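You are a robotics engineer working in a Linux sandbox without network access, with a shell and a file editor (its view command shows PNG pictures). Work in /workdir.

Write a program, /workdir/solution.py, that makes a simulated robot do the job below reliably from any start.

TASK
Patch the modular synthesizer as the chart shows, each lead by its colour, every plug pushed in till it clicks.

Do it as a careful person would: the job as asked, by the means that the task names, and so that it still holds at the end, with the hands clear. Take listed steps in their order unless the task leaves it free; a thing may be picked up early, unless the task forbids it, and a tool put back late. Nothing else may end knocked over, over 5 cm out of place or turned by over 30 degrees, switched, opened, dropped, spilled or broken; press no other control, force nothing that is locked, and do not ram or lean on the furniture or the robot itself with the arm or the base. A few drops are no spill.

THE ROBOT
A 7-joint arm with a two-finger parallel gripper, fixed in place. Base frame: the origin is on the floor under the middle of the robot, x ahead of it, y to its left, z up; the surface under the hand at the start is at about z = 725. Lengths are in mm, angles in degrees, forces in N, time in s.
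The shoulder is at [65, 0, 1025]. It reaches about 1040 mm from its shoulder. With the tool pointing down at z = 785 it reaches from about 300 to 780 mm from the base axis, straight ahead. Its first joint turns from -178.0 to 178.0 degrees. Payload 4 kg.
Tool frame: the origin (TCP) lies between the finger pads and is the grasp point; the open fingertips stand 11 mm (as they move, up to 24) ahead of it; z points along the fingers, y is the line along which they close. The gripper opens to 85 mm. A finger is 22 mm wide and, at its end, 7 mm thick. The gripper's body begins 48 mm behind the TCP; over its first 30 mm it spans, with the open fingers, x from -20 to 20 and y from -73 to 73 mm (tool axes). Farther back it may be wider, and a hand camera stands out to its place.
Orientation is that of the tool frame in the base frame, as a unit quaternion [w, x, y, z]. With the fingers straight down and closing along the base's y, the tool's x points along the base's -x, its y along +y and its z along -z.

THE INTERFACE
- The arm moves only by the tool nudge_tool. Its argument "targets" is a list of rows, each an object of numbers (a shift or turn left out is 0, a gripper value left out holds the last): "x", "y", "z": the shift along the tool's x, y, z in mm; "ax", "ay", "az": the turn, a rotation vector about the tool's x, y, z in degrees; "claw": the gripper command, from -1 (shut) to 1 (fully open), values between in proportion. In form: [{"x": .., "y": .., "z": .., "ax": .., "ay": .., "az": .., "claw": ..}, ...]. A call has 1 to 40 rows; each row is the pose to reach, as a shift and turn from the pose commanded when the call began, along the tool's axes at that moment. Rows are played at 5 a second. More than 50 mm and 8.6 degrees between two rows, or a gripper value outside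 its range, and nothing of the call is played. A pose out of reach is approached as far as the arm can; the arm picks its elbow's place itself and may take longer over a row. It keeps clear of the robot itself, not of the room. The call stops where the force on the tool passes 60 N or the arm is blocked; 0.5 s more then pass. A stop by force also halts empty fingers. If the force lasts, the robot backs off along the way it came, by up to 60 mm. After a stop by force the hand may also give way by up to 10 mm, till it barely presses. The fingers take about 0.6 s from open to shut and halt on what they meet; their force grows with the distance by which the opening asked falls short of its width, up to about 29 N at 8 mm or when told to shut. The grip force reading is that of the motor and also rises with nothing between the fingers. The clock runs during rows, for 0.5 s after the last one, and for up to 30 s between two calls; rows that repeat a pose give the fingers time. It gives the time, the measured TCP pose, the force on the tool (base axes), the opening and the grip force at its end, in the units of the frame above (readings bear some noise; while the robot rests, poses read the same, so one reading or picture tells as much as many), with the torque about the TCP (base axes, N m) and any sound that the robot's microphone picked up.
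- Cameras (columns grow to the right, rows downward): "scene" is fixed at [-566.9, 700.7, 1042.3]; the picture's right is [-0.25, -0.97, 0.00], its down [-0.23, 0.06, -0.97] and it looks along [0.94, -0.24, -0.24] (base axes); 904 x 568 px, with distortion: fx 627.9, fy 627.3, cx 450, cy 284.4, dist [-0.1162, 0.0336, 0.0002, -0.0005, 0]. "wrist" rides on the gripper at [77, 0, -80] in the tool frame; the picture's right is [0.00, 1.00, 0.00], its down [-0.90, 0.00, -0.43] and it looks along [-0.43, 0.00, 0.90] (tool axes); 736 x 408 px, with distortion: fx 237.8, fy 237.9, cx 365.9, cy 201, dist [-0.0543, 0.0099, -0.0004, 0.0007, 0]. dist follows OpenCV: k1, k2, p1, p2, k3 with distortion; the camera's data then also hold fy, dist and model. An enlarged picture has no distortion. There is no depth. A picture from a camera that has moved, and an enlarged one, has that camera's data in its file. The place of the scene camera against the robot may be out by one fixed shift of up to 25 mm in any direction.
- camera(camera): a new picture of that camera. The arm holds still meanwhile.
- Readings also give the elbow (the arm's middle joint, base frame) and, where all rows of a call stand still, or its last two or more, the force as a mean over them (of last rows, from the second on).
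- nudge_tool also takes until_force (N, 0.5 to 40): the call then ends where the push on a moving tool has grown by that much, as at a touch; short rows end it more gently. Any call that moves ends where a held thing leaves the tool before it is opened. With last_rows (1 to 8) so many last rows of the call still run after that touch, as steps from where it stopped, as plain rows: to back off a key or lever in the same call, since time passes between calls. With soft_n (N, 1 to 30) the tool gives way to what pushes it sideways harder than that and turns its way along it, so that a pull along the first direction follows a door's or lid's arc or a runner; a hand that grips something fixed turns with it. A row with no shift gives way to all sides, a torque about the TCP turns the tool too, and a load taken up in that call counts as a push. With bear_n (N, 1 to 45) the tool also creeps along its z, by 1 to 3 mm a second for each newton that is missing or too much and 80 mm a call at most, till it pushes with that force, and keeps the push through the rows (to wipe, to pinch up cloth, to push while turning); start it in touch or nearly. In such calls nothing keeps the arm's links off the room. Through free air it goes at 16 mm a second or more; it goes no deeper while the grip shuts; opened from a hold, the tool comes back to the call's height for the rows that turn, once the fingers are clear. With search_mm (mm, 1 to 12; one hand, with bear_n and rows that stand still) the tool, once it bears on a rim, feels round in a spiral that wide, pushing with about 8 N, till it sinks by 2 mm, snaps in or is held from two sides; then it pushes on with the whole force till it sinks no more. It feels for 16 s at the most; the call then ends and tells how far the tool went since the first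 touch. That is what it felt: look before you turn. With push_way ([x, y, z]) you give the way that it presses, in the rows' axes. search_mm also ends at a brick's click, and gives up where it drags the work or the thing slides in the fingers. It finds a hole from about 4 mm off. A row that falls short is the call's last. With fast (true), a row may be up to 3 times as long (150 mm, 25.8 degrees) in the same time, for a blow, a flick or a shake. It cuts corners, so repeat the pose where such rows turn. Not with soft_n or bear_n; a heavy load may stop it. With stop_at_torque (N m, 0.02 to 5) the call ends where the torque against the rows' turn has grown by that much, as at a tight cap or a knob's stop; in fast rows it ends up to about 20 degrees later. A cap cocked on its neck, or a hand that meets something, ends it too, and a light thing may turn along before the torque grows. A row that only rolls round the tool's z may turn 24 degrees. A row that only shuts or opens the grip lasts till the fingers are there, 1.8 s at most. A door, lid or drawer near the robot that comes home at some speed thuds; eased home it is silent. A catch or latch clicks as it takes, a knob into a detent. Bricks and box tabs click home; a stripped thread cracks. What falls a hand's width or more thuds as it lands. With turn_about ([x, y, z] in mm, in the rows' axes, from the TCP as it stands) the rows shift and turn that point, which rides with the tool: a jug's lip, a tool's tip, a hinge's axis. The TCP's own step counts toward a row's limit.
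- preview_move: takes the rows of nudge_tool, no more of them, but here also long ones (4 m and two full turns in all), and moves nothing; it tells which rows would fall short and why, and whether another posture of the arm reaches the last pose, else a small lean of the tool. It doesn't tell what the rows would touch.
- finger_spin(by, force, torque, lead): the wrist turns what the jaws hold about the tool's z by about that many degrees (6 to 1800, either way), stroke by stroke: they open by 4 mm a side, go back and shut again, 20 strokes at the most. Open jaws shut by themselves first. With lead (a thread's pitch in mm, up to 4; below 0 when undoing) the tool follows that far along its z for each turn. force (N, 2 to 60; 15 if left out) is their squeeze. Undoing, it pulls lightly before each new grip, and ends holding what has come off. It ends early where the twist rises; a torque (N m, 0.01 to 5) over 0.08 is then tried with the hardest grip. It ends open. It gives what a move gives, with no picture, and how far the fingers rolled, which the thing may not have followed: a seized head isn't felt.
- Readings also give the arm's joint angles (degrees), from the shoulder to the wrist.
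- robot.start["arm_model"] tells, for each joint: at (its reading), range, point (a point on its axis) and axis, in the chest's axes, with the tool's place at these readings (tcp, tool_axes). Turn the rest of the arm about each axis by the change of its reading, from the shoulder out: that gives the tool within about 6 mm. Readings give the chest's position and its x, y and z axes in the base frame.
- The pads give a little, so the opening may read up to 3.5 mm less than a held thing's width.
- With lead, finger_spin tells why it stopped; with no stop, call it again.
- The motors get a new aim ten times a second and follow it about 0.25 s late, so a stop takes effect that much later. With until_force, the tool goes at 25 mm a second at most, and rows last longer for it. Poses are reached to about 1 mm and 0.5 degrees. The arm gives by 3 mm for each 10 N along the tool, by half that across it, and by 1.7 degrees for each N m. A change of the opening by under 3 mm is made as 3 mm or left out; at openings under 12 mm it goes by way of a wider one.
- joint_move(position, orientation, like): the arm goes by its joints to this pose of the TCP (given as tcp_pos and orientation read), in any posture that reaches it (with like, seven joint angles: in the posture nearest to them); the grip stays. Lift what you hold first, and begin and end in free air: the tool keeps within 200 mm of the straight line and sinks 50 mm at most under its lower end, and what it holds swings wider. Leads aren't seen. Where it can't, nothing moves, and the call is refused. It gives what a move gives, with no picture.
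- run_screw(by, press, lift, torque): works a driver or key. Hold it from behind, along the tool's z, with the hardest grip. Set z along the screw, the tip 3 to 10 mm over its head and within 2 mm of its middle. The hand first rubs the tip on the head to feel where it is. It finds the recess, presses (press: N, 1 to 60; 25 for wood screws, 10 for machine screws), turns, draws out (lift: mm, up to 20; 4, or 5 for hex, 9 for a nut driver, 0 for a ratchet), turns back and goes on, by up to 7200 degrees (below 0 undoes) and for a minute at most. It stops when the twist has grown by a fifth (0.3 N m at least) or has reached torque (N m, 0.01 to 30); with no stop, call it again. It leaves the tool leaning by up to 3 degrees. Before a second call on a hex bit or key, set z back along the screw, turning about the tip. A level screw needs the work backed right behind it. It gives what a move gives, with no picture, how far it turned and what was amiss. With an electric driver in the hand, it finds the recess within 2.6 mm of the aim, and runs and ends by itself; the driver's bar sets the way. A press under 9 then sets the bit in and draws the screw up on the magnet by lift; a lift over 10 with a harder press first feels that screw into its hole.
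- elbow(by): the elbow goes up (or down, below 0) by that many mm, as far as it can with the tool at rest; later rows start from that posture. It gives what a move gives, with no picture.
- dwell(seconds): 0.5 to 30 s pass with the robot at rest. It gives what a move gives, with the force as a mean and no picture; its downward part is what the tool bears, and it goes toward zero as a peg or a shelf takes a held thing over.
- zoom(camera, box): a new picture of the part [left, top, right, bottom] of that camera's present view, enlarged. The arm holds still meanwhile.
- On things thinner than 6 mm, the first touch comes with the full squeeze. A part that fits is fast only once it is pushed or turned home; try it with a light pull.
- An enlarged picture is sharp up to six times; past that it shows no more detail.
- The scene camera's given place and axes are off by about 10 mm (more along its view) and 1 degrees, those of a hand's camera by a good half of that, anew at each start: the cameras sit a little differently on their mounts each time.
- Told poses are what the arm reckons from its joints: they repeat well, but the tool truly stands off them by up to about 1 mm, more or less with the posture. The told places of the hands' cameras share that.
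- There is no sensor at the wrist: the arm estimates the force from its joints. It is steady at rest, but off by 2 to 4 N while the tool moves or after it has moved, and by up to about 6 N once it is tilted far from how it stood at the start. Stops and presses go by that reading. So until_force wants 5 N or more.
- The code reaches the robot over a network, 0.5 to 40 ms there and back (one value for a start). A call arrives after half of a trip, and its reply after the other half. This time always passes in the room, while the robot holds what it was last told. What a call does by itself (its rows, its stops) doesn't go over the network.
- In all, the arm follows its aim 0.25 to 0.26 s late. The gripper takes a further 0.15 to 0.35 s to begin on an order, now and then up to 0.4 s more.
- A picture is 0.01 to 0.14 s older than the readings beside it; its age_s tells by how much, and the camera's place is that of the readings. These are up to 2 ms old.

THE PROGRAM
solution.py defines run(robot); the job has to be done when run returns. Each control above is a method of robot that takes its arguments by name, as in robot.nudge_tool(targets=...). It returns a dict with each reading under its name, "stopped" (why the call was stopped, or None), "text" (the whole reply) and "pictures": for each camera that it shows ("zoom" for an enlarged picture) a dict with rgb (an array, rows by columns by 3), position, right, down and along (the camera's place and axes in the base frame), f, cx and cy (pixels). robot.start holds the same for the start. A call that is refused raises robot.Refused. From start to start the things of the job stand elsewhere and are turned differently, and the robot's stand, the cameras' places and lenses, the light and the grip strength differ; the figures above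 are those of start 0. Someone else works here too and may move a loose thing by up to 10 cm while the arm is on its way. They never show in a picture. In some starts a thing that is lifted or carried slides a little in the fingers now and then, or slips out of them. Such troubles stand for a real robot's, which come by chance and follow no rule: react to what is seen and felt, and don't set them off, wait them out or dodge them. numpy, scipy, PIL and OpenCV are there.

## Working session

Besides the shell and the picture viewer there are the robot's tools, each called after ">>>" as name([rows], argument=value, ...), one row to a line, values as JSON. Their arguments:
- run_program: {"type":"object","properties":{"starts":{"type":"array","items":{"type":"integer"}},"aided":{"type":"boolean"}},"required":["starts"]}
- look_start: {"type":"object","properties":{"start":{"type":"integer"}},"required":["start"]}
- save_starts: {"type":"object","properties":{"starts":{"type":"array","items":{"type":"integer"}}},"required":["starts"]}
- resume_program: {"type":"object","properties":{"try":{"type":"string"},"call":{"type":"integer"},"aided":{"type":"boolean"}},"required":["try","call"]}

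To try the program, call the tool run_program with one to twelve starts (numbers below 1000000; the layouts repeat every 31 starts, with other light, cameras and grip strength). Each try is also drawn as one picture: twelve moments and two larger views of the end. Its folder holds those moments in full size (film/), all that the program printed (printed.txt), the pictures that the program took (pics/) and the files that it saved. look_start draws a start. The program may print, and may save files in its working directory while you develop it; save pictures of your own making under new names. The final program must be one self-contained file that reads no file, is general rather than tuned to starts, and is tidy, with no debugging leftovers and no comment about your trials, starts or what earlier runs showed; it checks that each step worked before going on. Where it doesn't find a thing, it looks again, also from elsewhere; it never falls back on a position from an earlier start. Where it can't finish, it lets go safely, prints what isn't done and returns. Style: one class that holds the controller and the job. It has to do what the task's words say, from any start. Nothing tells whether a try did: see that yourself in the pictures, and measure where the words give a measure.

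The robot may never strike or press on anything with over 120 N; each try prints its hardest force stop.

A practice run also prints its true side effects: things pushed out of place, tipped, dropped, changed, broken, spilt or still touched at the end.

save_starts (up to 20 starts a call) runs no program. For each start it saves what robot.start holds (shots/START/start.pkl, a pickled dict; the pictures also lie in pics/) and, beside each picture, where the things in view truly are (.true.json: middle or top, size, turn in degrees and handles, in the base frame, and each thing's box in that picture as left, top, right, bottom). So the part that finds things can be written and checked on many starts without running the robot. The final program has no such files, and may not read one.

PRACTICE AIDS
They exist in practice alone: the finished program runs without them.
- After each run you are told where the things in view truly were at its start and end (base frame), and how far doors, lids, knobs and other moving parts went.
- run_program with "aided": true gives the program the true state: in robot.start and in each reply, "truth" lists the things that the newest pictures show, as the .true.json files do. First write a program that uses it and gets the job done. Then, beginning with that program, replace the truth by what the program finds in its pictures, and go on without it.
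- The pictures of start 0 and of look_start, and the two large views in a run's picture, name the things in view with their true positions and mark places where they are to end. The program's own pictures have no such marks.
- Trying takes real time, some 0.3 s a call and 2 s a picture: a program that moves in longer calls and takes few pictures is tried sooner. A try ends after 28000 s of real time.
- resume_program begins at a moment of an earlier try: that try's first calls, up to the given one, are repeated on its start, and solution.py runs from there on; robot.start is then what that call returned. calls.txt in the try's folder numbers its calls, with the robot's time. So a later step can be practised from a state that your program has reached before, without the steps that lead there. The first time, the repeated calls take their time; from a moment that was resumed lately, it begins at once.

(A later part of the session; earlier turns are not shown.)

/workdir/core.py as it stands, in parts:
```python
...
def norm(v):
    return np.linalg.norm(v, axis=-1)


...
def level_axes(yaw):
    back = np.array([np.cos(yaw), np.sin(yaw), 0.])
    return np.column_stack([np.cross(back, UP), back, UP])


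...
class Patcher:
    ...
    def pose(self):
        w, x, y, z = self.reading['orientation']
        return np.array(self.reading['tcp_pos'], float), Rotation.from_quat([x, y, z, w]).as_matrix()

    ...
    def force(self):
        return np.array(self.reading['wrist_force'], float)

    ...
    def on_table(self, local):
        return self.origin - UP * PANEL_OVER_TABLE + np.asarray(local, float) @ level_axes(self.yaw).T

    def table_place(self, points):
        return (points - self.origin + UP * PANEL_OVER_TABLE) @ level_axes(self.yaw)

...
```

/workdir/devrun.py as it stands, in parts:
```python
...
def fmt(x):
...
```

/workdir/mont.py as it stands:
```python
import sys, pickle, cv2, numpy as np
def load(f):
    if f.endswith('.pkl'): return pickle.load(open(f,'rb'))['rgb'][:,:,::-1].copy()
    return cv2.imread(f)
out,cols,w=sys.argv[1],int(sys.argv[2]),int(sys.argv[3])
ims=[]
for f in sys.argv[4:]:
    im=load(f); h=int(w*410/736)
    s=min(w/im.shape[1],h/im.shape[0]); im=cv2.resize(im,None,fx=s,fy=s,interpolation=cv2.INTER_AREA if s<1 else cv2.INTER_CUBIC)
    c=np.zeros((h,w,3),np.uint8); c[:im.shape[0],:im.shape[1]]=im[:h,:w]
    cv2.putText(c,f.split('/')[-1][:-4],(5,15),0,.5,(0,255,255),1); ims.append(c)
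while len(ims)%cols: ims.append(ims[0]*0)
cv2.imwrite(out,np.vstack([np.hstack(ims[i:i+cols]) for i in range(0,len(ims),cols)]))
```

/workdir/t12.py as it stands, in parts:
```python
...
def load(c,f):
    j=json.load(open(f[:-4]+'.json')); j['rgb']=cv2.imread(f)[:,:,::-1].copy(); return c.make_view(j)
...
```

```bash
cd /workdir; sed -n '/^87 =====/,/^243 =====/p' runs/019_start31/log.txt | grep -vE 'went|costs' | cut -c1-420; d=runs/019_start31/d; ls $d/*.jpg | awk -F/ '{print $NF}' | awk '$1>"0080" && $1<"0250"' | tr '\n' ' '
```

```text
87 ===== green ((3 0)) 117.90
90 in sight green () ()
93 in sight green () ()
96 in sight green () ()
99 in sight green () ()
102 in sight green () ()
105 in sight green () ()
108 in sight green () ()
111 in sight green () ()
114 in sight green () ()
123 CABLE [0.63 0.59 0.70 0.62 0.62 0.57 0.62 0.66 0.66 0.68 0.65 0.64 0.66 0.67 0.64 0.64 0.68 0.64 0.66 0.69 0.68 0.68 0.66 0.59 0.46 0.29 0.33 0.42 0.07 0.00 0.00 0.00 0.00 0.00 0.00 -0.00 -0.00 -0.00 -0.00 -0.00 -0.00 -0.00 -0.00] [[-74.9 -9.1 86.9] [-73.2 -23.5 104.3] [-72.8 -46.9 102.0] [-75.1 -68.4 91.8] [-79.9 -90.6 84.3] [-86.2 -112.7 77.4] [-93.0 -135.2 72.9] [-99.7 -157.2 66.4] [-103.1 -176.3 53.0] [-101.7
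123    to table 82.58 [-155.9 -165.3 27.3] [0.98 0.22 -0.00] False
126 plan -56.73 65 [121 60 0 95 33 75 43] None
129 at grasp [0.03 -0.15 0.28] [-2.0 0.0 0.6]
130 pinched 2.30
131    to table 83.72 [-123.9 -165.3 27.3] [0.98 0.22 -0.00] False
134    move ended stopped in row 19: the force on the tool changed by as much as was asked; the commanded po 0.00 [3.2 0.8 -1.7] [132 41 41 98 -5 65 -111]
134 HELD BACK False [-145.5 -168.4 145.8] 36 53 2.30 stopped in row 19: the force on the tool changed by as much 
136    move ended stopped in row 15: the force on the tool changed by as much as was asked; the commanded po 0.00 [6.7 2.9 2.3] [133 48 40 103 -11 55 -121]
136 HELD BACK False [-148.1 -169.4 79.3] 48 53 2.30 stopped in row 15: the force on the tool changed by as much 
138    move ended stopped in row 5: the force on the tool changed by as much as was asked; the commanded pos 0.00 [3.0 1.1 2.1] [132 49 40 103 -12 53 -120]
138 HELD BACK True [-147.0 -167.1 66.0] 49 53 2.30 stopped in row 5: the force on the tool changed by as much a
145    to table 84.00 [-155.9 -165.3 27.3] [0.98 0.22 -0.00] False
148    move ended stopped in row 11: the force on the tool changed by as much as was asked; the commanded po 0.00 [3.9 1.8 -2.7] [126 44 28 90 4 74 -81]
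148 HELD BACK False [-163.2 -171.7 143.0] 28 52 2.30 stopped in row 11: the force on the tool changed by as much 
150    move ended stopped in row 7: the force on the tool changed by as much as was asked; the commanded pos 0.00 [6.6 2.7 -3.3] [128 44 32 90 0 72 -96]
150 HELD BACK False [-168.1 -167.5 144.5] 31 52 2.30 stopped in row 7: the force on the tool changed by as much a
152    move ended stopped in row 5: the force on the tool changed by as much as was asked; the commanded pos 0.00 [5.7 1.9 -2.8] [128 44 33 92 -0 71 -101]
152 HELD BACK True [-168.4 -168.2 143.2] 32 52 2.30 stopped in row 5: the force on the tool changed by as much a
159 laid False [-100.5 -216.7 -20.5] [-1.8 -0.4 0.7]
161    rehearsal failed 8 0
161    rehearsal failed 7 0
169 FOLLOW 0.92 [-0.21 0.28 0.00] 0.00
169 ===== green ((3 0)) 252.30
173 in sight green (0.28) ()
176 in sight green () ()
179 in sight green () ()
182 in sight green () ()
185 in sight green () ()
188 in sight green () ()
191 in sight green () ()
194 in sight green () ()
197 in sight green () ()
206 CABLE [0.52 0.54 0.62 0.66 0.61 0.68 0.64 0.64 0.64 0.65 0.70 0.60 0.65 0.69 0.66 0.58 0.62 0.63 0.57 0.60 0.63 0.62 0.60 0.56 0.67 0.68 0.47 0.21 0.12 0.06 0.00 0.00 0.00 -0.00 -0.00 -0.00 -0.00 -0.00 -0.00 -0.00 -0.00 -0.00 -0.00] [[-74.9 -9.1 86.9] [-76.6 -30.7 96.1] [-78.7 -53.6 90.0] [-82.0 -74.1 78.2] [-85.5 -95.7 68.3] [-89.0 -117.3 58.7] [-92.4 -139.4 50.1] [-94.4 -161.5 41.3] [-93.2 -183.6 32.1] [-97.5 -
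206    to table 85.59 [-161.2 -134.4 27.2] [-0.98 -0.22 -0.00] False
209 plan -42.20 65 [92 41 -0 106 8 50 120] None
212 at grasp [-0.48 0.25 0.11] [1.00 -0.60 1.40]
213 pinched 2.60
214    to table 86.20 [-161.2 -134.4 27.2] [-0.98 -0.22 -0.00] False
216    move ended stopped in row 10: the force on the tool changed by as much as was asked; the commanded po 0.00 [3.3 4.0 -3.4] [64 36 -42 98 27 74 102]
216 HELD BACK False [-99.1 -149.4 182.3] 7 48 2.60 stopped in row 10: the force on the tool changed by as much 
218    move ended stopped in row 3: the force on the tool changed by as much as was asked; the commanded pos 0.00 [2.7 2.3 -2.5] [64 36 -42 98 27 74 101]
218 HELD BACK True [-98.7 -151.6 181.9] 7 48 2.60 stopped in row 3: the force on the tool changed by as much a
223    to table 86.14 [-161.2 -134.4 27.2] [-0.98 -0.22 -0.00] False
225    move ended stopped in row 9: the force on the tool changed by as much as was asked; the commanded pos 0.00 [4.9 5.7 -3.5] [64 36 -43 99 27 74 100]
225 HELD BACK False [-100.1 -153.0 177.6] 6 48 2.60 stopped in row 9: the force on the tool changed by as much a
227    move ended stopped in row 4: the force on the tool changed by as much as was asked; the commanded pos 0.00 [4.1 4.5 -3.7] [64 36 -43 98 27 75 100]
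227 HELD BACK True [-101.2 -153.9 177.8] 6 48 2.60 stopped in row 4: the force on the tool changed by as much a
233 laid False [-98.9 -212.4 -3.1] [7.1 5.5 4.6]
243 FOLLOW 0.92 [-0.16 0.18 0.00] 0.00
243 ===== green ((3 0)) 357.30
0087_scene.jpg 0090_survey_green.jpg 0093_survey_green.jpg 0096_survey_green.jpg 0099_survey_green.jpg 0102_survey_green.jpg 0105_survey_green.jpg 0108_survey_green.jpg 0111_survey_green.jpg 0114_survey_green.jpg 0123_cable_0.jpg 0123_cable_1.jpg 0123_cable_2.jpg 0140_snag.jpg 0141_scene.jpg 0154_snag.jpg 0155_scene.jpg 0165_scene.jpg 0169_follow.jpg 0172_survey_green.jpg 0173_examine_green.jpg 0176_survey_green.jpg 0179_survey_green.jpg 0182_survey_green.jpg 0185_survey_green.jpg 0188_survey_green.jpg 0191_survey_green.jpg 0194_survey_green.jpg 0197_survey_green.jpg 0206_cable_0.jpg 0206_cable_1.jpg 0206_cable_2.jpg 0220_snag.jpg 0221_scene.jpg 0229_snag.jpg 0230_scene.jpg 0239_scene.jpg 0243_follow.jpg 0246_survey_green.jpg 0249_survey_green.jpg 
```

```bash
cd /workdir; d=runs/019_start31/d; python mont.py m.jpg 3 620 $d/0087_scene.jpg $d/0090_survey_green.jpg $d/0123_cable_0.jpg $d/0123_cable_1.jpg $d/0123_cable_2.jpg $d/0140_snag.jpg $d/0141_scene.jpg $d/0155_scene.jpg $d/0221_scene.jpg
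```

```text
(no output)
```

View /workdir/m.jpg

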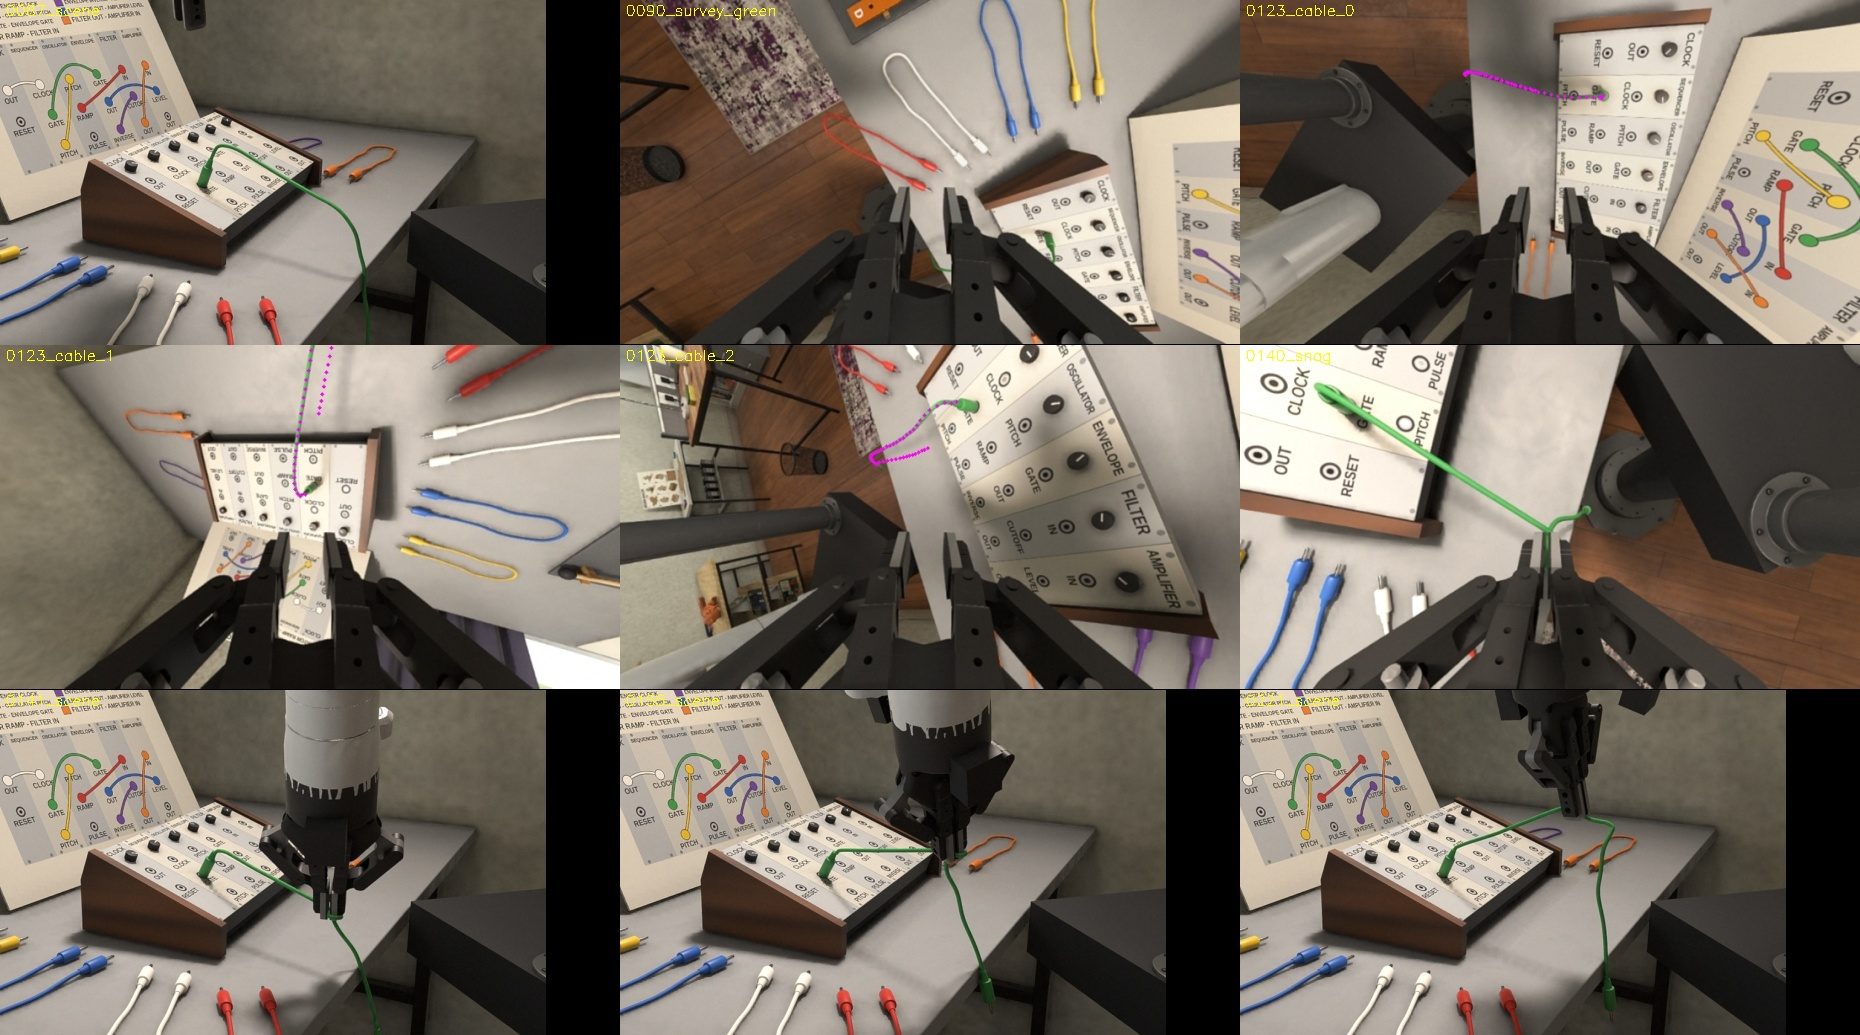

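```bash
cd /workdir; sed -i 's/\[:210\]/[:260]/' sum.sh; ./sum.sh $(cd runs; ls -d 016_* 019_*) | grep -E '^##|CAB' | grep -B1 CAB | grep -v '^--' | cut -c1-150;  d=runs/019_start41/d; ls $d/*.jpg | awk -F/ '{print $NF}' | awk '$1>"0660" && $1<"0790"' | tr '\n' ' '
```

```text
## 016_start1
176 red2 t198: s0*3 s1 c s0*5 CAB P65 pin3 !pop RG-
245 red2 t276: s1 CAB P90 pin3 RG sk30 sh12 >40 t*5 NOENT >40 t*5 NOENT RG sk45 sh12 RG sk45 sh12
639 ora2 t733: s1 c s1 c s1 c s0 s1 c x*2 CAB P115 pin3 laid-
984 pur2 t1164: s0*2 s1 CAB P115 pin3 RG sk35 sh4 RG- y
## 016_start10
33 ora1 t39: s2 y*2 UNW CAB P115 pin6 RG sk35
## 016_start11
279 yel2 t359: s1 x*5 CAB P115
310 yel2 t392: s1 c x*2 CAB P65
488 gre2 t616: !pop s1 c CAB
505 gre2 t630: s1 c CAB P65 pin3 RG-
972 red2 t1207: s1 c s1 c s0 s1 c s0 s1 c s1 c s1 c s1 c CAB
1039 red2 t1273: s1 c s0 s1 c s1 c s0*2 s1 c s1 c s1 c CAB
1109 red2 t1344: s0 s1 c s0 s1 c s0 s1 c s1 c s1 c s1 c s1 c CAB
1186 red2 t1422: s1 c s1 c s1 c s1 c s0*2 s1 c s1 c s1 c CAB
1258 red2 t1496: s0 s1 c s0 s1 c s0 s1 c s1 c s1 c s0 s1 c CAB I*12
## 016_start14
156 whi2 t196: s1 c x*18 CAB P115 pin3 RG-
206 whi2 t248: s1 c CAB P90
231 whi2 t278: s0 s1 c CAB P90 pin2 RG sk75*2 sh12 RG sk30 sk35 sh12 y RG sk30 sh12 >00 t p*4 OK
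## 016_start2
214 whi1 t268: s1 STOP*13 CAB
415 whi1 t421: s1 x CAB P65
443 whi1 t452: s1 c x y CAB P115
472 whi1 t475: s1 x y CAB P65
497 whi1 t496: s1 c x CAB P90
## 016_start21
372 pur2 t467: y*10 UNW s1 c CAB x*10
402 pur2 t503: s1 CAB P115 pin6 RG sk30*2
## 016_start3
146 red2 t189: s0*9 CAB P65 pin2 RG sk30 sh12 >40 t p*3 OK
765 pur2 t928: s1 c x*2 y x CAB P115
1098 pur2 t1311: s1 c CAB P90 pin2 RG-
## 016_start4
76 ora2 t89: s1 c CAB P90 pin2 RG-
822 yel2 t1004: s1 c s1 x*10 UNW CAB P65 pin3 RG sk90 sh2 RG-
## 016_start5
69 ora2 t88: s1 c x CAB P65
97 ora2 t121: s0 s1 x*2 y CAB P90 pin2 RG sk45 sh0 y
## 016_start6
71 ora2 t88: s0*6 s1 c s0*2 y x CAB x P65 pin3 RG-
622 whi1 t698: s2 c x*14 CAB P90 pin7 RG sk30 sh12 >00 t p*3 OK
688 whi2 t767: s1 c y CAB P65 pin4 y laid-
803 whi2 t905: s1 c CAB STOP*6 P-90
## 016_start8
582 blu2 t650: s0 s1 CAB P65 pin2 RG sk30*2 sh12 >31 t*2 p*4 OK
## 019_start31
87 gre2 t118: s0*9 CAB P65 pin2 h*2 SNAG h*2 SNAG laid- y*2 F(0.92 [-0.21 0.28] 0.00)
169 gre2 t252: s0*9 CAB P65 pin3 h SNAG h SNAG laid- F(0.92 [-0.16 0.18] 0.00)
243 gre2 t357: s0*9 CAB P65 pin2 h SNAG RG- F(0.92 [0.02 -0.94] 0.50)
311 gre2 t468: s0*9 CAB P65 pin2 RG-
406 gre2 t631: s1 c s0*8 CAB P65 pin3 h SNAG h SNAG laid- F(0.92 [-0.12 0.11] 0.00)
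487 gre2 t748: s0*9 CAB P65 pin3 h SNAG h*2 !pop RG- F(0.93 [-0.13 0.12] 0.00) I*14
605 ora2 t948: s1 CAB P65 pin2 RG sk30 sh0 y*2
## 019_start32
228 ora2 t340: s0 s1 c CAB P65 pin4 RG sk45 sh6 RG sk30 sh12 >42 t p*3 OK
357 whi2 t586: s1 c CAB P65 pin4 RG sk75*2 sh12 RG sk30 sh12 RG sk35*2 sh12 >10 t p*2 OK y*2
## 019_start33
880 red2 t1606: s1 CAB noon*3 P65 pin3 RG noon*5 sk105 sh0 y
## 019_start37
243 whi2 t411: s1 c y CAB P65 pin3 RG sk35 sh3 RG- y
516 blu2 t880: s0*3 s1 c CAB P65 pin3 RG sk30 sh12 >31 t p*6 OK
## 019_start38
182 gre2 t296: s1 CAB noon P65 pin2 RG sk30 sh3 RG-
478 pur2 t848: s1 c CAB noon P65 pin0 y*3
753 yel2 t1317: s0*2 s1 c CAB P65 pin3 h SNAG h SNAG laid- F(0.71 [-0.20 -0.10] 0.00)
809 yel2 t1394: s0 s1 c CAB P90 pin2 RG sk30 sh12 RG sk30 sh0
## 019_start39
578 blu2 t1018: s0 s1 c CAB P65 pin3 RG sk105*2 sh12 RG sk30 sh12 >31 t p*4 OK
## 019_start40
643 pur2 t1141: s1 CAB P115 pin3 h SNAG h SNAG laid- F(0.83 [-0.11 -0.09] 0.00)
## 019_start41
663 gre2 t1162: s0*9 CAB P115 pin0
714 gre2 t1224: s0*8 STOP y CAB P65 pin2 RG- F(0.79 [0.27 0.29] 0.00)
1012 pur1 t1779: s2 CAB P65 pin3 RG sk35 sh12 >32 t p*5 OK STOP h STOP h STOP SNAG F(0.74 [-0.05 0.27] 0.00)
## 019_start42
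465 yel1 t832: s2 CAB P115 pin6 RG sk30 sh12 >20 t p*3 OK
## 019_start43
638 gre2 t1107: s0 s1 CAB P65 pin0
673 gre2 t1158: s1 y CAB P65 pin2
699 gre2 t1200: s1 CAB P65 pin0
725 gre2 t1246: s1 CAB P65 pin0
752 gre2 t1296: s1 c s1 c s0 s1 c CAB P90 pin0
796 gre2 t1352: s0 s1 c s1 c s1 c s0*3 s1 c s0*2 P35 mv CAB P65 pin0
878 gre2 t1466: s0 s1 c s0*3 s1 c s0*2 CAB P90 pin0
1018 pur1 t1701: y*4 s2 c CAB P115 pin6 RG sk35 sh12 >32 t p*5 R p*3 OK
0663_scene.jpg 0666_survey_green.jpg 0669_survey_green.jpg 0672_survey_green.jpg 0675_survey_green.jpg 0678_survey_green.jpg 0681_survey_green.jpg 0682_examine_green.jpg 0683_examine_green.jpg 0686_survey_green.jpg 0687_examine_green.jpg 0690_survey_green.jpg 0693_survey_green.jpg 0694_examine_green.jpg 0703_cable_0.jpg 0703_cable_1.jpg 0703_cable_2.jpg 0714_scene.jpg 0717_survey_green.jpg 0720_survey_green.jpg 0721_examine_green.jpg 0724_survey_green.jpg 0727_survey_green.jpg 0730_survey_green.jpg 0731_examine_green.jpg 0732_examine_green.jpg 0733_examine_green.jpg 0736_survey_green.jpg 0739_survey_green.jpg 0742_survey_green.jpg 0754_cable_0.jpg 0754_cable_1.jpg 0754_cable_2.jpg 0769_examine_green.jpg 0774_scene.jpg 0777_follow.jpg 0780_survey_green.jpg 0781_examine_green.jpg 0784_survey_green.jpg 0785_examine_green.jpg 0789_hover_green.jpg 
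```

```bash
cd /workdir; d=runs/019_start41/d; python mont.py m.jpg 3 620 $d/0663_scene.jpg $d/0703_cable_0.jpg $d/0703_cable_1.jpg $d/0703_cable_2.jpg $d/0714_scene.jpg $d/0774_scene.jpg runs/019_start40/d/0643_scene.jpg runs/019_start40/d/0964_scene.jpg runs/019_start40/d/1017_scene.jpg; sed -n '/^663 =====/,/^777 =====/p' runs/019_start41/log.txt | grep -vE 'went|costs|in sight' | cut -c1-620
```

```text
663 ===== green ((1 1)) 1162.30
703 CABLE [0.61 0.43 0.55 0.60 0.62 0.63 0.64 0.59 0.56 0.67 0.70 0.60 0.68 0.64 0.65 0.66 0.65 0.67 0.66 0.66 0.70 0.67 0.67 0.57 0.59 0.55 0.49 0.44 0.40 0.29 0.20 0.03 0.45 0.59 0.34 0.26 -0.01 -0.00 -0.00 -0.00 -0.00 0.24 0.61] [[25.0 25.6 100.6] [28.2 12.9 119.3] [44.2 -4.2 123.7] [63.8 -16.7 128.8] [86.0 -23.3 135.1] [105.9 -30.4 146.3] [125.2 -37.9 158.1] [144.9 -47.4 166.1] [158.4 -64.0 159.6] [160.7 -67.3 136.9] [162.7 -59.9 114.3] [149.5 -48.4 100.3] [129.3 -39.3 108.3] [111.7 -32.0 122.8] [94.8 -24.9 138.3]]
703    to table 84.62 [41.3 -151.2 27.2] [-0.85 0.52 0.00] False
705 plan -67.65 115 [50 42 0 86 17 53 49] None
708 at grasp [-0.12 0.17 -0.39] [1.00 -0.20 1.50]
709 pinched 0.00
714 ===== green ((1 1)) 1223.60
750    move ended stopped in row 19: the arm was blocked (arm near the robot's body); the commanded pose is  0.00 [1.00 -1.10 1.50] [96 31 19 95 24 68 -88]
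750    rehearsal failed 18 0
754 CABLE [0.63 0.35 0.54 0.69 0.68 0.67 0.70 0.65 0.63 0.62 0.64 0.67 0.71 0.72 0.63 0.44 0.63 0.65 0.64 0.66 0.64 0.57 0.54 0.65 0.53 0.48 0.00 0.00 0.00 0.00 0.00 0.00 0.00 0.00 0.00 0.00 0.00 0.00 0.00 0.00 0.00 0.00 0.00] [[22.2 25.7 100.6] [27.5 14.3 119.7] [43.2 -3.3 121.4] [63.4 -15.7 122.4] [85.5 -23.7 127.2] [107.0 -31.3 134.5] [127.0 -39.9 144.4] [143.9 -53.3 154.6] [156.0 -70.8 146.1] [174.4 -74.9 134.0] [196.0 -64.7 133.1] [211.3 -49.9 123.1] [224.4 -37.5 107.3] [233.7 -25.9 88.6] [237.7 -14.3 68.2]]
754    to table 113.56 [65.3 -146.5 27.2] [1.00 -0.03 -0.00] False
757 plan -46.29 65 [24 51 0 67 -25 84 -86] None
760 at grasp [-0.11 -0.14 -0.02] [1.0 -1.8 -0.6]
761 pinched 2.40
762    to table 113.82 [65.3 -146.5 27.2] [1.00 -0.03 -0.00] False
767 laid True [125.1 -144.2 11.9] [5.9 4.4 7.7]
769 REGRIP None
777 FOLLOW 0.79 [0.27 0.29 0.00] 0.00
777 ===== green ((1 1)) 1333.10[ WARN:0@0.109] global loadsave.cpp:275 findDecoder imread_('runs/019_start40/d/1017_scene.jpg'): can't open/read file: check file path/integrity
Traceback (most recent call last):
  File "/workdir/mont.py", line 9, in <module>
    s=min(w/im.shape[1],h/im.shape[0]); im=cv2.resize(im,None,fx=s,fy=s,interpolation=cv2.INTER_AREA if s<1 else cv2.INTER_CUBIC)
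            ^^^^^^^^
AttributeError: 'NoneType' object has no attribute 'shape'
```

View /workdir/m.jpg

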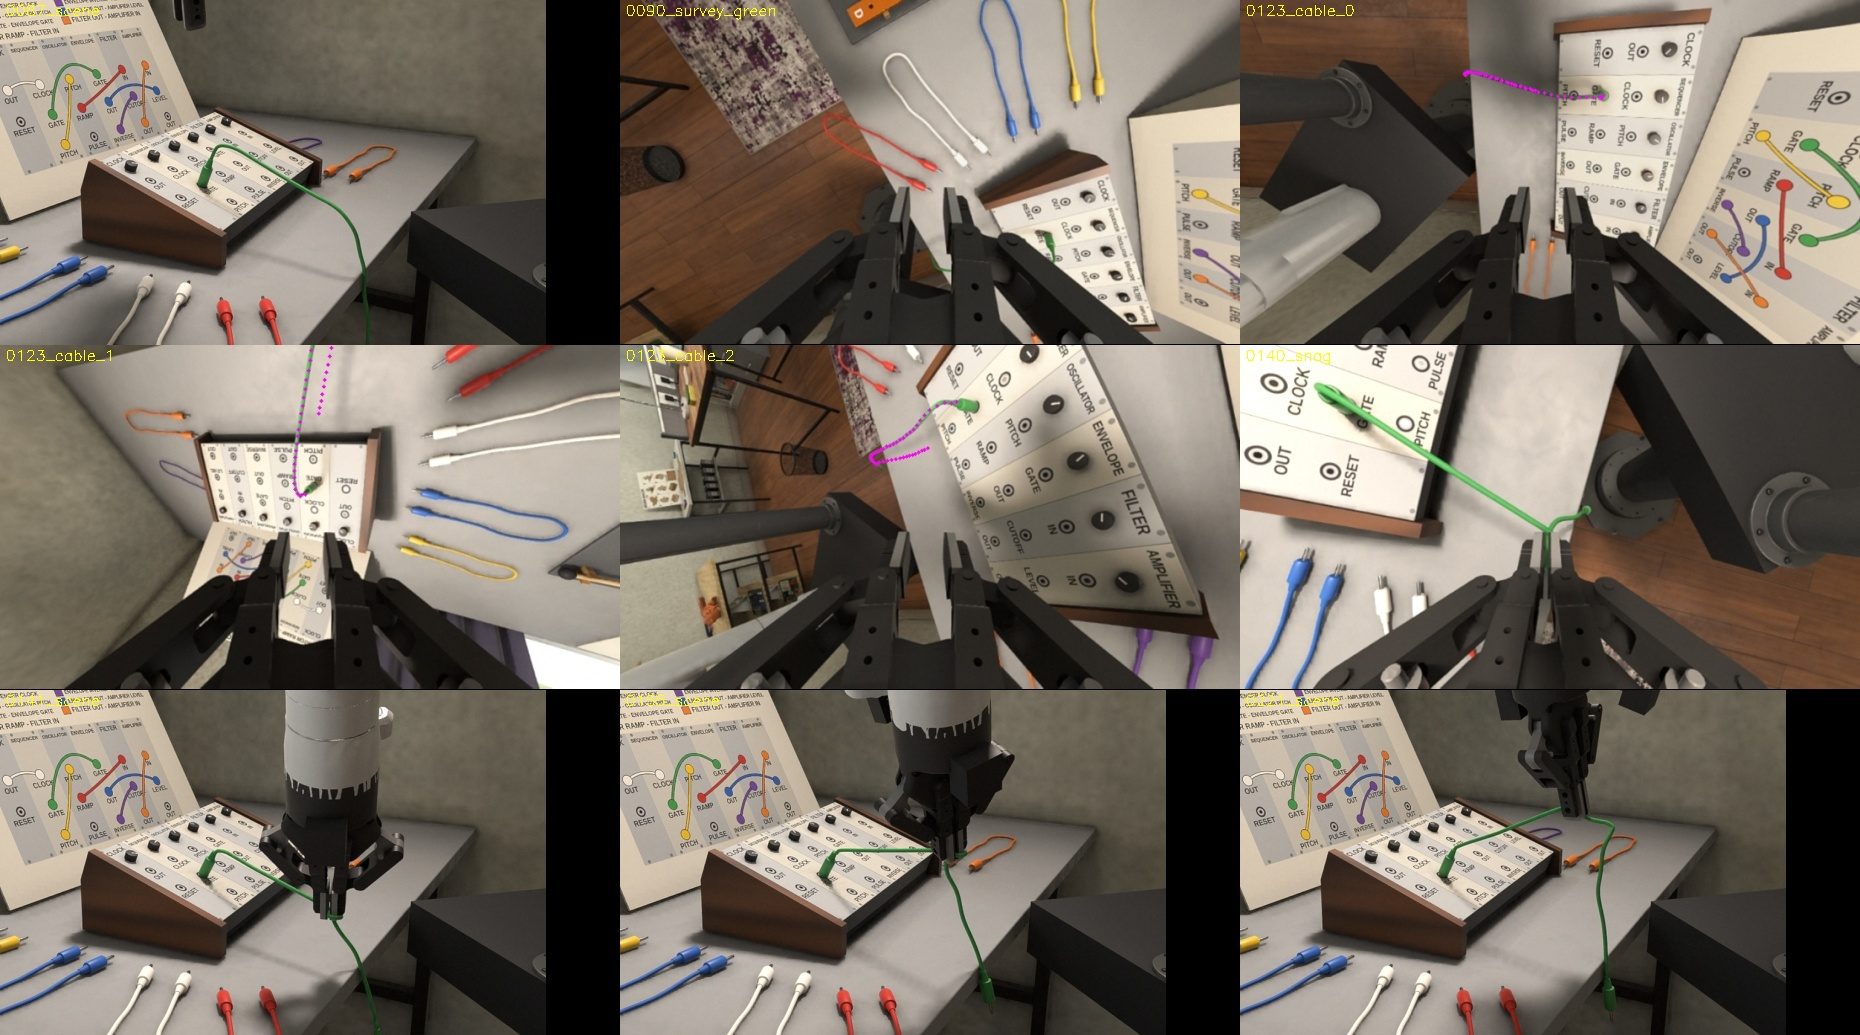

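```bash
cd /workdir; d=runs/019_start41/d; e=runs/019_start40/d; ls $e/*.jpg | awk -F/ '{print $NF}' | awk '($1>"0640" && $1<"0700")||($1>"0960")' | tr '\n' ' '; python mont.py m.jpg 3 620 $d/0663_scene.jpg $d/0703_cable_0.jpg $d/0703_cable_2.jpg $d/0774_scene.jpg $e/0643_scene.jpg $(ls $e/06[5-8]*_scene.jpg | head -1) $e/0964_scene.jpg $(ls $e/09[7-9]*_scene.jpg $e/10[0-8]*_scene.jpg| sed -n '1p;3p')
```

```text
0643_scene.jpg 0646_survey_purple.jpg 0647_examine_purple.jpg 0657_cable_0.jpg 0657_cable_1.jpg 0657_cable_2.jpg 0672_snag.jpg 0673_scene.jpg 0682_snag.jpg 0683_scene.jpg 0692_scene.jpg 0695_follow.jpg 0698_survey_purple.jpg 0699_examine_purple.jpg 0964_scene.jpg 0967_survey_green.jpg 0968_examine_green.jpg 0971_confirm_green.jpg 0974_survey_green.jpg 0975_examine_green.jpg 0978_confirm_green.jpg 0986_hover_green.jpg 0987_examine_green.jpg 0990_straddle_green.jpg 0998_snag.jpg 0999_scene.jpg 1014_scene.jpg 1017_follow.jpg 1020_survey_green.jpg 1021_examine_green.jpg 1024_confirm_green.jpg 1029_hover_green.jpg 1032_straddle_green.jpg 1035_held_green.jpg 1041_snag.jpg 1042_scene.jpg 1053_straddle_green.jpg 1063_snag.jpg 1064_scene.jpg 1074_snag.jpg 1075_scene.jpg 1085_scene.jpg 1088_follow.jpg 1091_survey_green.jpg 1092_examine_green.jpg 1095_confirm_green.jpg 1099_hover_green.jpg 1102_straddle_green.jpg 1105_held_green.jpg 1118_straddle_green.jpg 1121_straddle_green.jpg 1126_held_green.jpg 1136_straddle_green.jpg 1139_held_green.jpg 1146_scene.jpg 
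```

View /workdir/m.jpg

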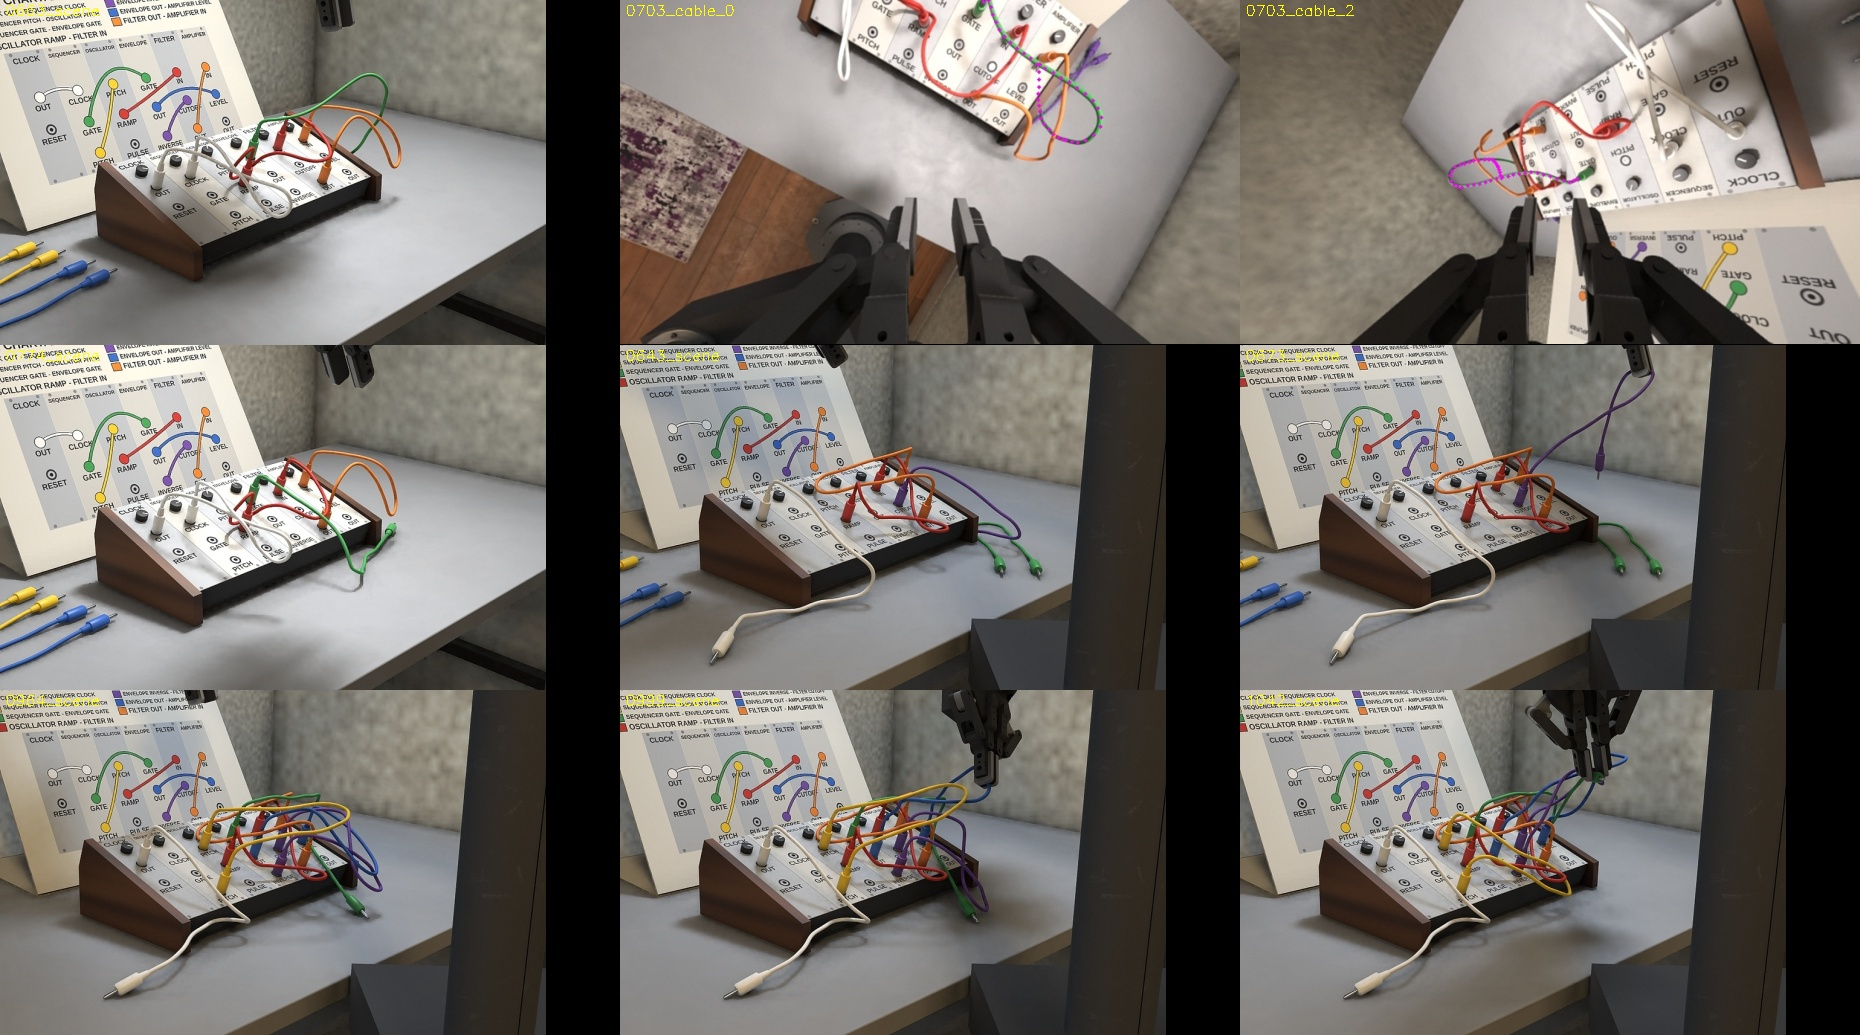

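```bash
cd /workdir; cat at.py; cat > t20.py <<'E'
from at import *
import glob
def trace(run):
    f=open(f'runs/{run}/trace.pkl','rb'); out={}
    while 1:
        try: n,k,kw,o=pickle.load(f)
        except EOFError: return out
        if 'joint angles' in o: out[n]=o
for run in sys.argv[1:]:
  T=trace(run); L=open(f'runs/{run}/log.txt').read().splitlines(); last=None
  for l in L:
    w=l.split()
    if len(w)>1 and w[1]=='CABLE': last=l
    if len(w)>1 and w[1]=='plan': pl=w[3]
    if len(w)>1 and w[1]=='pinched':
        n=int(w[0]); pts=np.array([[float(x) for x in a.split()] for a in last.split('[[')[1].rstrip(']').split('] [')])
        c=Patcher(type('F',(),dict(start=pickle.load(open(f'runs/{run}/start.pkl','rb')))))
        for k,v in pickle.load(open(glob.glob(f'runs/{run}/d/%04d_cable_0.pkl'%int(last.split()[0]))[0],'rb'))['state'].items(): setattr(c,k,v)
        c.reading=T[n-1]; p,r=c.pose()
        t=np.arange(0,len(pts)-1,.02); P=np.column_stack([np.interp(t,np.arange(len(pts)),pts[:,i]) for i in range(3)])
        loc=(c.on_table(P)-p)@r; ok=norm(loc-[0,0,15])<30
        idx=[np.argmin(np.abs(loc[:,0]-x)+100*~ok) for x in(-11,0,11)]
        print(run[-2:],n,pl,'pin',w[2],'s',int(t[idx[1]]*24),fmt(np.round(loc[idx])),'tcp',fmt(np.round(c.table_place(p))),'z',fmt(r[:,2]@level_axes(c.yaw)), 'F',fmt(c.force()))
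E
python t20.py $(cd runs; ls -d 019_*)
```

```text
import pickle,glob,re,sys
from devrun import *
def trace(run):
    f=open(f'runs/{run}/trace.pkl','rb'); out=[]
    while 1:
        try: out.append(pickle.load(f))
        except EOFError: return out
def at(run,n,verbose=False):
    c=Patcher(type('F',(),dict(start=pickle.load(open(f'runs/{run}/start.pkl','rb')),Refused=Exception)))
    fs=sorted(glob.glob(f'runs/{run}/d/state*.pkl'),key=lambda f:int(f.split('state')[1][:-4]))
    st=[f for f in fs if int(f.split('state')[1][:-4])<=n] or fs[:1]
    for k,v in pickle.load(open(st[-1],'rb')).items(): setattr(c,k,v)
    c.reading=[o for m,k,kw,o in trace(run) if m<=n and 'joint angles' in o][-1]; c.aim=c.pose()
    ov=[f for f in sorted(glob.glob(f'runs/{run}/d/*survey*.pkl')) if int(f.split('/')[-1][:4])<=n]
    if ov: c.overview=pickle.load(open(ov[-1],'rb'))['view']
    c.colour=[l.split()[2] for l in open(f'runs/{run}/log.txt') if ' ===== ' in l and int(l.split()[0])<=n][-1:]
    c.colour=c.colour and c.colour[0]
    if verbose: c.note=lambda *w: print(*[fmt(x) for x in w])
    return c
def line(run,n,key):
    l=[l for l in open(f'runs/{run}/log.txt') if l.split()[:2]==[str(n),key]][0]
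    return [np.array([float(x) for x in g.split()]) for g in re.findall(r'\[([^\]]*)\]',l)]
31 130 65 pin 2.30 s 216 [[-11.0 0.0 19.0] [0.0 -0.0 23.0] [11.0 14.0 33.0]] tcp [-119.0 -195.0 46.0] z [0.75 0.34 -0.57] F [-2.0 0.0 0.6]
31 213 65 pin 2.60 s 163 [[-11.0 -3.0 13.0] [0.0 -2.0 19.0] [11.0 -3.0 25.0]] tcp [-101.0 -154.0 60.0] z [0.27 -0.13 -0.95] F [1.00 -0.60 1.40]
31 286 65 pin 2.30 s 212 [[-11.0 1.0 13.0] [0.0 -0.0 19.0] [11.0 -1.0 21.0]] tcp [-101.0 -201.0 27.0] z [0.14 0.02 -0.99] F [0.3 -0.4 2.6]
31 353 65 pin 2.30 s 215 [[-11.0 4.0 17.0] [-0.0 1.0 21.0] [11.0 2.0 26.0]] tcp [-148.0 -187.0 37.0] z [0.57 -0.09 -0.82] F [-0.2 2.0 -2.6]
31 457 65 pin 3.30 s 129 [[-11.0 -1.0 11.0] [-0.0 -1.0 17.0] [11.0 -1.0 22.0]] tcp [-94.0 -116.0 66.0] z [0.18 -0.32 -0.93] F [-0.7 1.9 1.1]
31 530 65 pin 2.60 s 180 [[-11.0 -3.0 14.0] [0.0 -3.0 20.0] [11.0 -3.0 26.0]] tcp [-115.0 -165.0 36.0] z [0.45 -0.09 -0.89] F [1.10 0.30 -1.30]
31 625 65 pin 2.30 s 18 [[-11.0 3.0 16.0] [0.0 3.0 20.0] [11.0 2.0 26.0]] tcp [194.0 11.0 32.0] z [-0.64 0.09 -0.77] F [2.3 0.5 4.7]
32 258 65 pin 3.60 s 7 [[-11.0 0.0 18.0] [0.0 1.0 23.0] [7.0 1.0 26.0]] tcp [197.0 -47.0 37.0] z [-0.43 0.18 -0.88] F [0.5 -0.9 9.5]
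32 380 65 pin 4.00 s 3 [[-11.0 -3.0 17.0] [-0.0 -4.0 23.0] [3.0 -4.0 25.0]] tcp [-192.0 -73.0 32.0] z [0.52 0.40 -0.75] F [-1.1 1.6 1.4]
33 900 65 pin 2.90 s 30 [[-11.0 4.0 17.0] [-0.0 7.0 22.0] [11.0 11.0 25.0]] tcp [197.0 -20.0 42.0] z [-0.51 0.61 -0.61] F [-2.0 -1.8 -0.5]
37 266 65 pin 2.90 s 82 [[-11.0 -1.0 15.0] [-0.0 -1.0 20.0] [11.0 -1.0 24.0]] tcp [-247.0 37.0 39.0] z [0.23 0.50 -0.84] F [-0.3 1.6 -0.2]
37 549 65 pin 2.90 s 52 [[-11.0 1.0 16.0] [-0.0 0.0 21.0] [11.0 0.0 26.0]] tcp [-39.0 -91.0 28.0] z [-0.34 0.14 -0.93] F [-0.60 -1.50 -0.80]
38 203 65 pin 2.20 s 53 [[-11.0 -0.0 17.0] [-0.0 -0.0 23.0] [11.0 0.0 28.0]] tcp [-7.0 -67.0 60.0] z [-0.09 0.29 -0.95] F [0.6 -0.3 1.7]
38 500 65 pin 0.00 s 96 [[-11.0 -1.0 16.0] [-0.0 -1.0 23.0] [11.0 -2.0 26.0]] tcp [179.0 -49.0 70.0] z [-0.12 -0.63 -0.77] F [-0.20 0.10 1.20]
38 781 65 pin 3.30 s 3 [[-11.0 2.0 14.0] [0.0 2.0 19.0] [3.0 2.0 21.0]] tcp [-37.0 -48.0 86.0] z [0.06 0.33 -0.94] F [0.1 0.0 1.6]
38 836 90 pin 2.20 s 35 [[-11.0 2.0 15.0] [-0.0 2.0 14.0] [11.0 2.0 14.0]] tcp [-20.0 -56.0 83.0] z [0.51 0.39 -0.77] F [0.3 -1.3 2.4]
39 604 65 pin 2.60 s 52 [[-11.0 -2.0 18.0] [0.0 -2.0 23.0] [11.0 -2.0 27.0]] tcp [-21.0 -92.0 27.0] z [-0.34 0.12 -0.93] F [-1.1 -1.0 2.1]
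40 664 115 pin 3.30 s 132 [[-11.0 -2.0 23.0] [-0.0 -2.0 18.0] [11.0 -2.0 12.0]] tcp [178.0 -82.0 29.0] z [-0.14 -0.36 -0.92] F [0.7 -1.3 1.7]
41 709 115 pin 0.00 s 276 [[-11.0 1.0 22.0] [-0.0 1.0 15.0] [11.0 1.0 7.0]] tcp [135.0 -45.0 119.0] z [0.23 0.03 -0.97] F [1.00 -0.20 1.50]
41 761 65 pin 2.40 s 198 [[-11.0 -1.0 17.0] [0.0 -0.0 18.0] [11.0 -4.0 19.0]] tcp [170.0 -70.0 158.0] z [-0.51 -0.14 -0.85] F [1.0 -1.8 -0.6]
41 1033 65 pin 2.90 s 1 [[-11.0 1.0 23.0] [0.0 1.0 27.0] [2.0 1.0 28.0]] tcp [223.0 116.0 31.0] z [-0.22 0.35 -0.91] F [-0.7 -1.8 4.9]
42 487 115 pin 6.10 s 6 [[-11.0 -0.0 33.0] [0.0 -0.0 28.0] [6.0 -0.0 25.0]] tcp [-234.0 184.0 29.0] z [-0.40 0.18 -0.90] F [2.5 -0.8 -0.4]
43 668 65 pin 0.00 s 99 [[-11.0 -1.0 13.0] [0.0 -1.0 19.0] [11.0 -1.0 25.0]] tcp [32.0 -93.0 78.0] z [-0.19 0.31 -0.93] F [-2.0 -0.2 -0.6]
43 694 65 pin 1.50 s 68 [[-11.0 -0.0 14.0] [0.0 -1.0 19.0] [11.0 -1.0 24.0]] tcp [51.0 -76.0 59.0] z [-0.14 0.21 -0.97] F [-0.60 0.40 -1.40]
43 720 65 pin 0.00 s 99 [[-11.0 -2.0 13.0] [-0.0 -2.0 19.0] [11.0 -2.0 24.0]] tcp [22.0 -81.0 69.0] z [-0.12 0.32 -0.94] F [-0.9 -0.7 -2.4]
43 747 65 pin 0.00 s 67 [[-11.0 -1.0 16.0] [0.0 -2.0 21.0] [11.0 -1.0 25.0]] tcp [43.0 -77.0 55.0] z [-0.03 0.45 -0.89] F [-1.4 0.8 3.2]
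43 791 90 pin 0.00 s 100 [[-11.0 -0.0 13.0] [-0.0 -1.0 14.0] [11.0 -1.0 14.0]] tcp [14.0 -76.0 62.0] z [-0.45 0.28 -0.84] F [-1.00 0.80 -0.80]
43 873 65 pin 0.00 s 68 [[-11.0 -1.0 16.0] [0.0 -1.0 21.0] [11.0 0.0 26.0]] tcp [38.0 -73.0 58.0] z [-0.03 0.34 -0.94] F [-2.7 0.4 3.0]
43 928 90 pin 0.00 s 259 [[-11.0 -1.0 13.0] [-0.0 -2.0 14.0] [11.0 -2.0 14.0]] tcp [11.0 -76.0 60.0] z [-0.39 0.29 -0.88] F [-0.10 0.30 -0.10]
43 1051 115 pin 5.90 s 5 [[-11.0 0.0 28.0] [-0.0 0.0 24.0] [5.0 0.0 22.0]] tcp [256.0 93.0 28.0] z [0.27 -0.14 -0.95] F [-1.7 -0.4 -0.7]
```

```bash
cd /workdir; d=runs/019_start41/d; python mont.py m.jpg 3 620 $d/06{66,69,72,75,78}_survey_green.jpg $d/0681_survey_green.jpg $d/068{2,3,7}_examine_green.jpg; grep -E '^6[6-9][0-9] in sight' runs/019_start41/log.txt
```

```text
666 in sight green () ()
669 in sight green () ()
672 in sight green () ()
675 in sight green () ()
678 in sight green () ()
683 in sight green (0.43 0.42) ()
687 in sight green (0.48) ()
690 in sight green () ()
694 in sight green (0.35) ()
```

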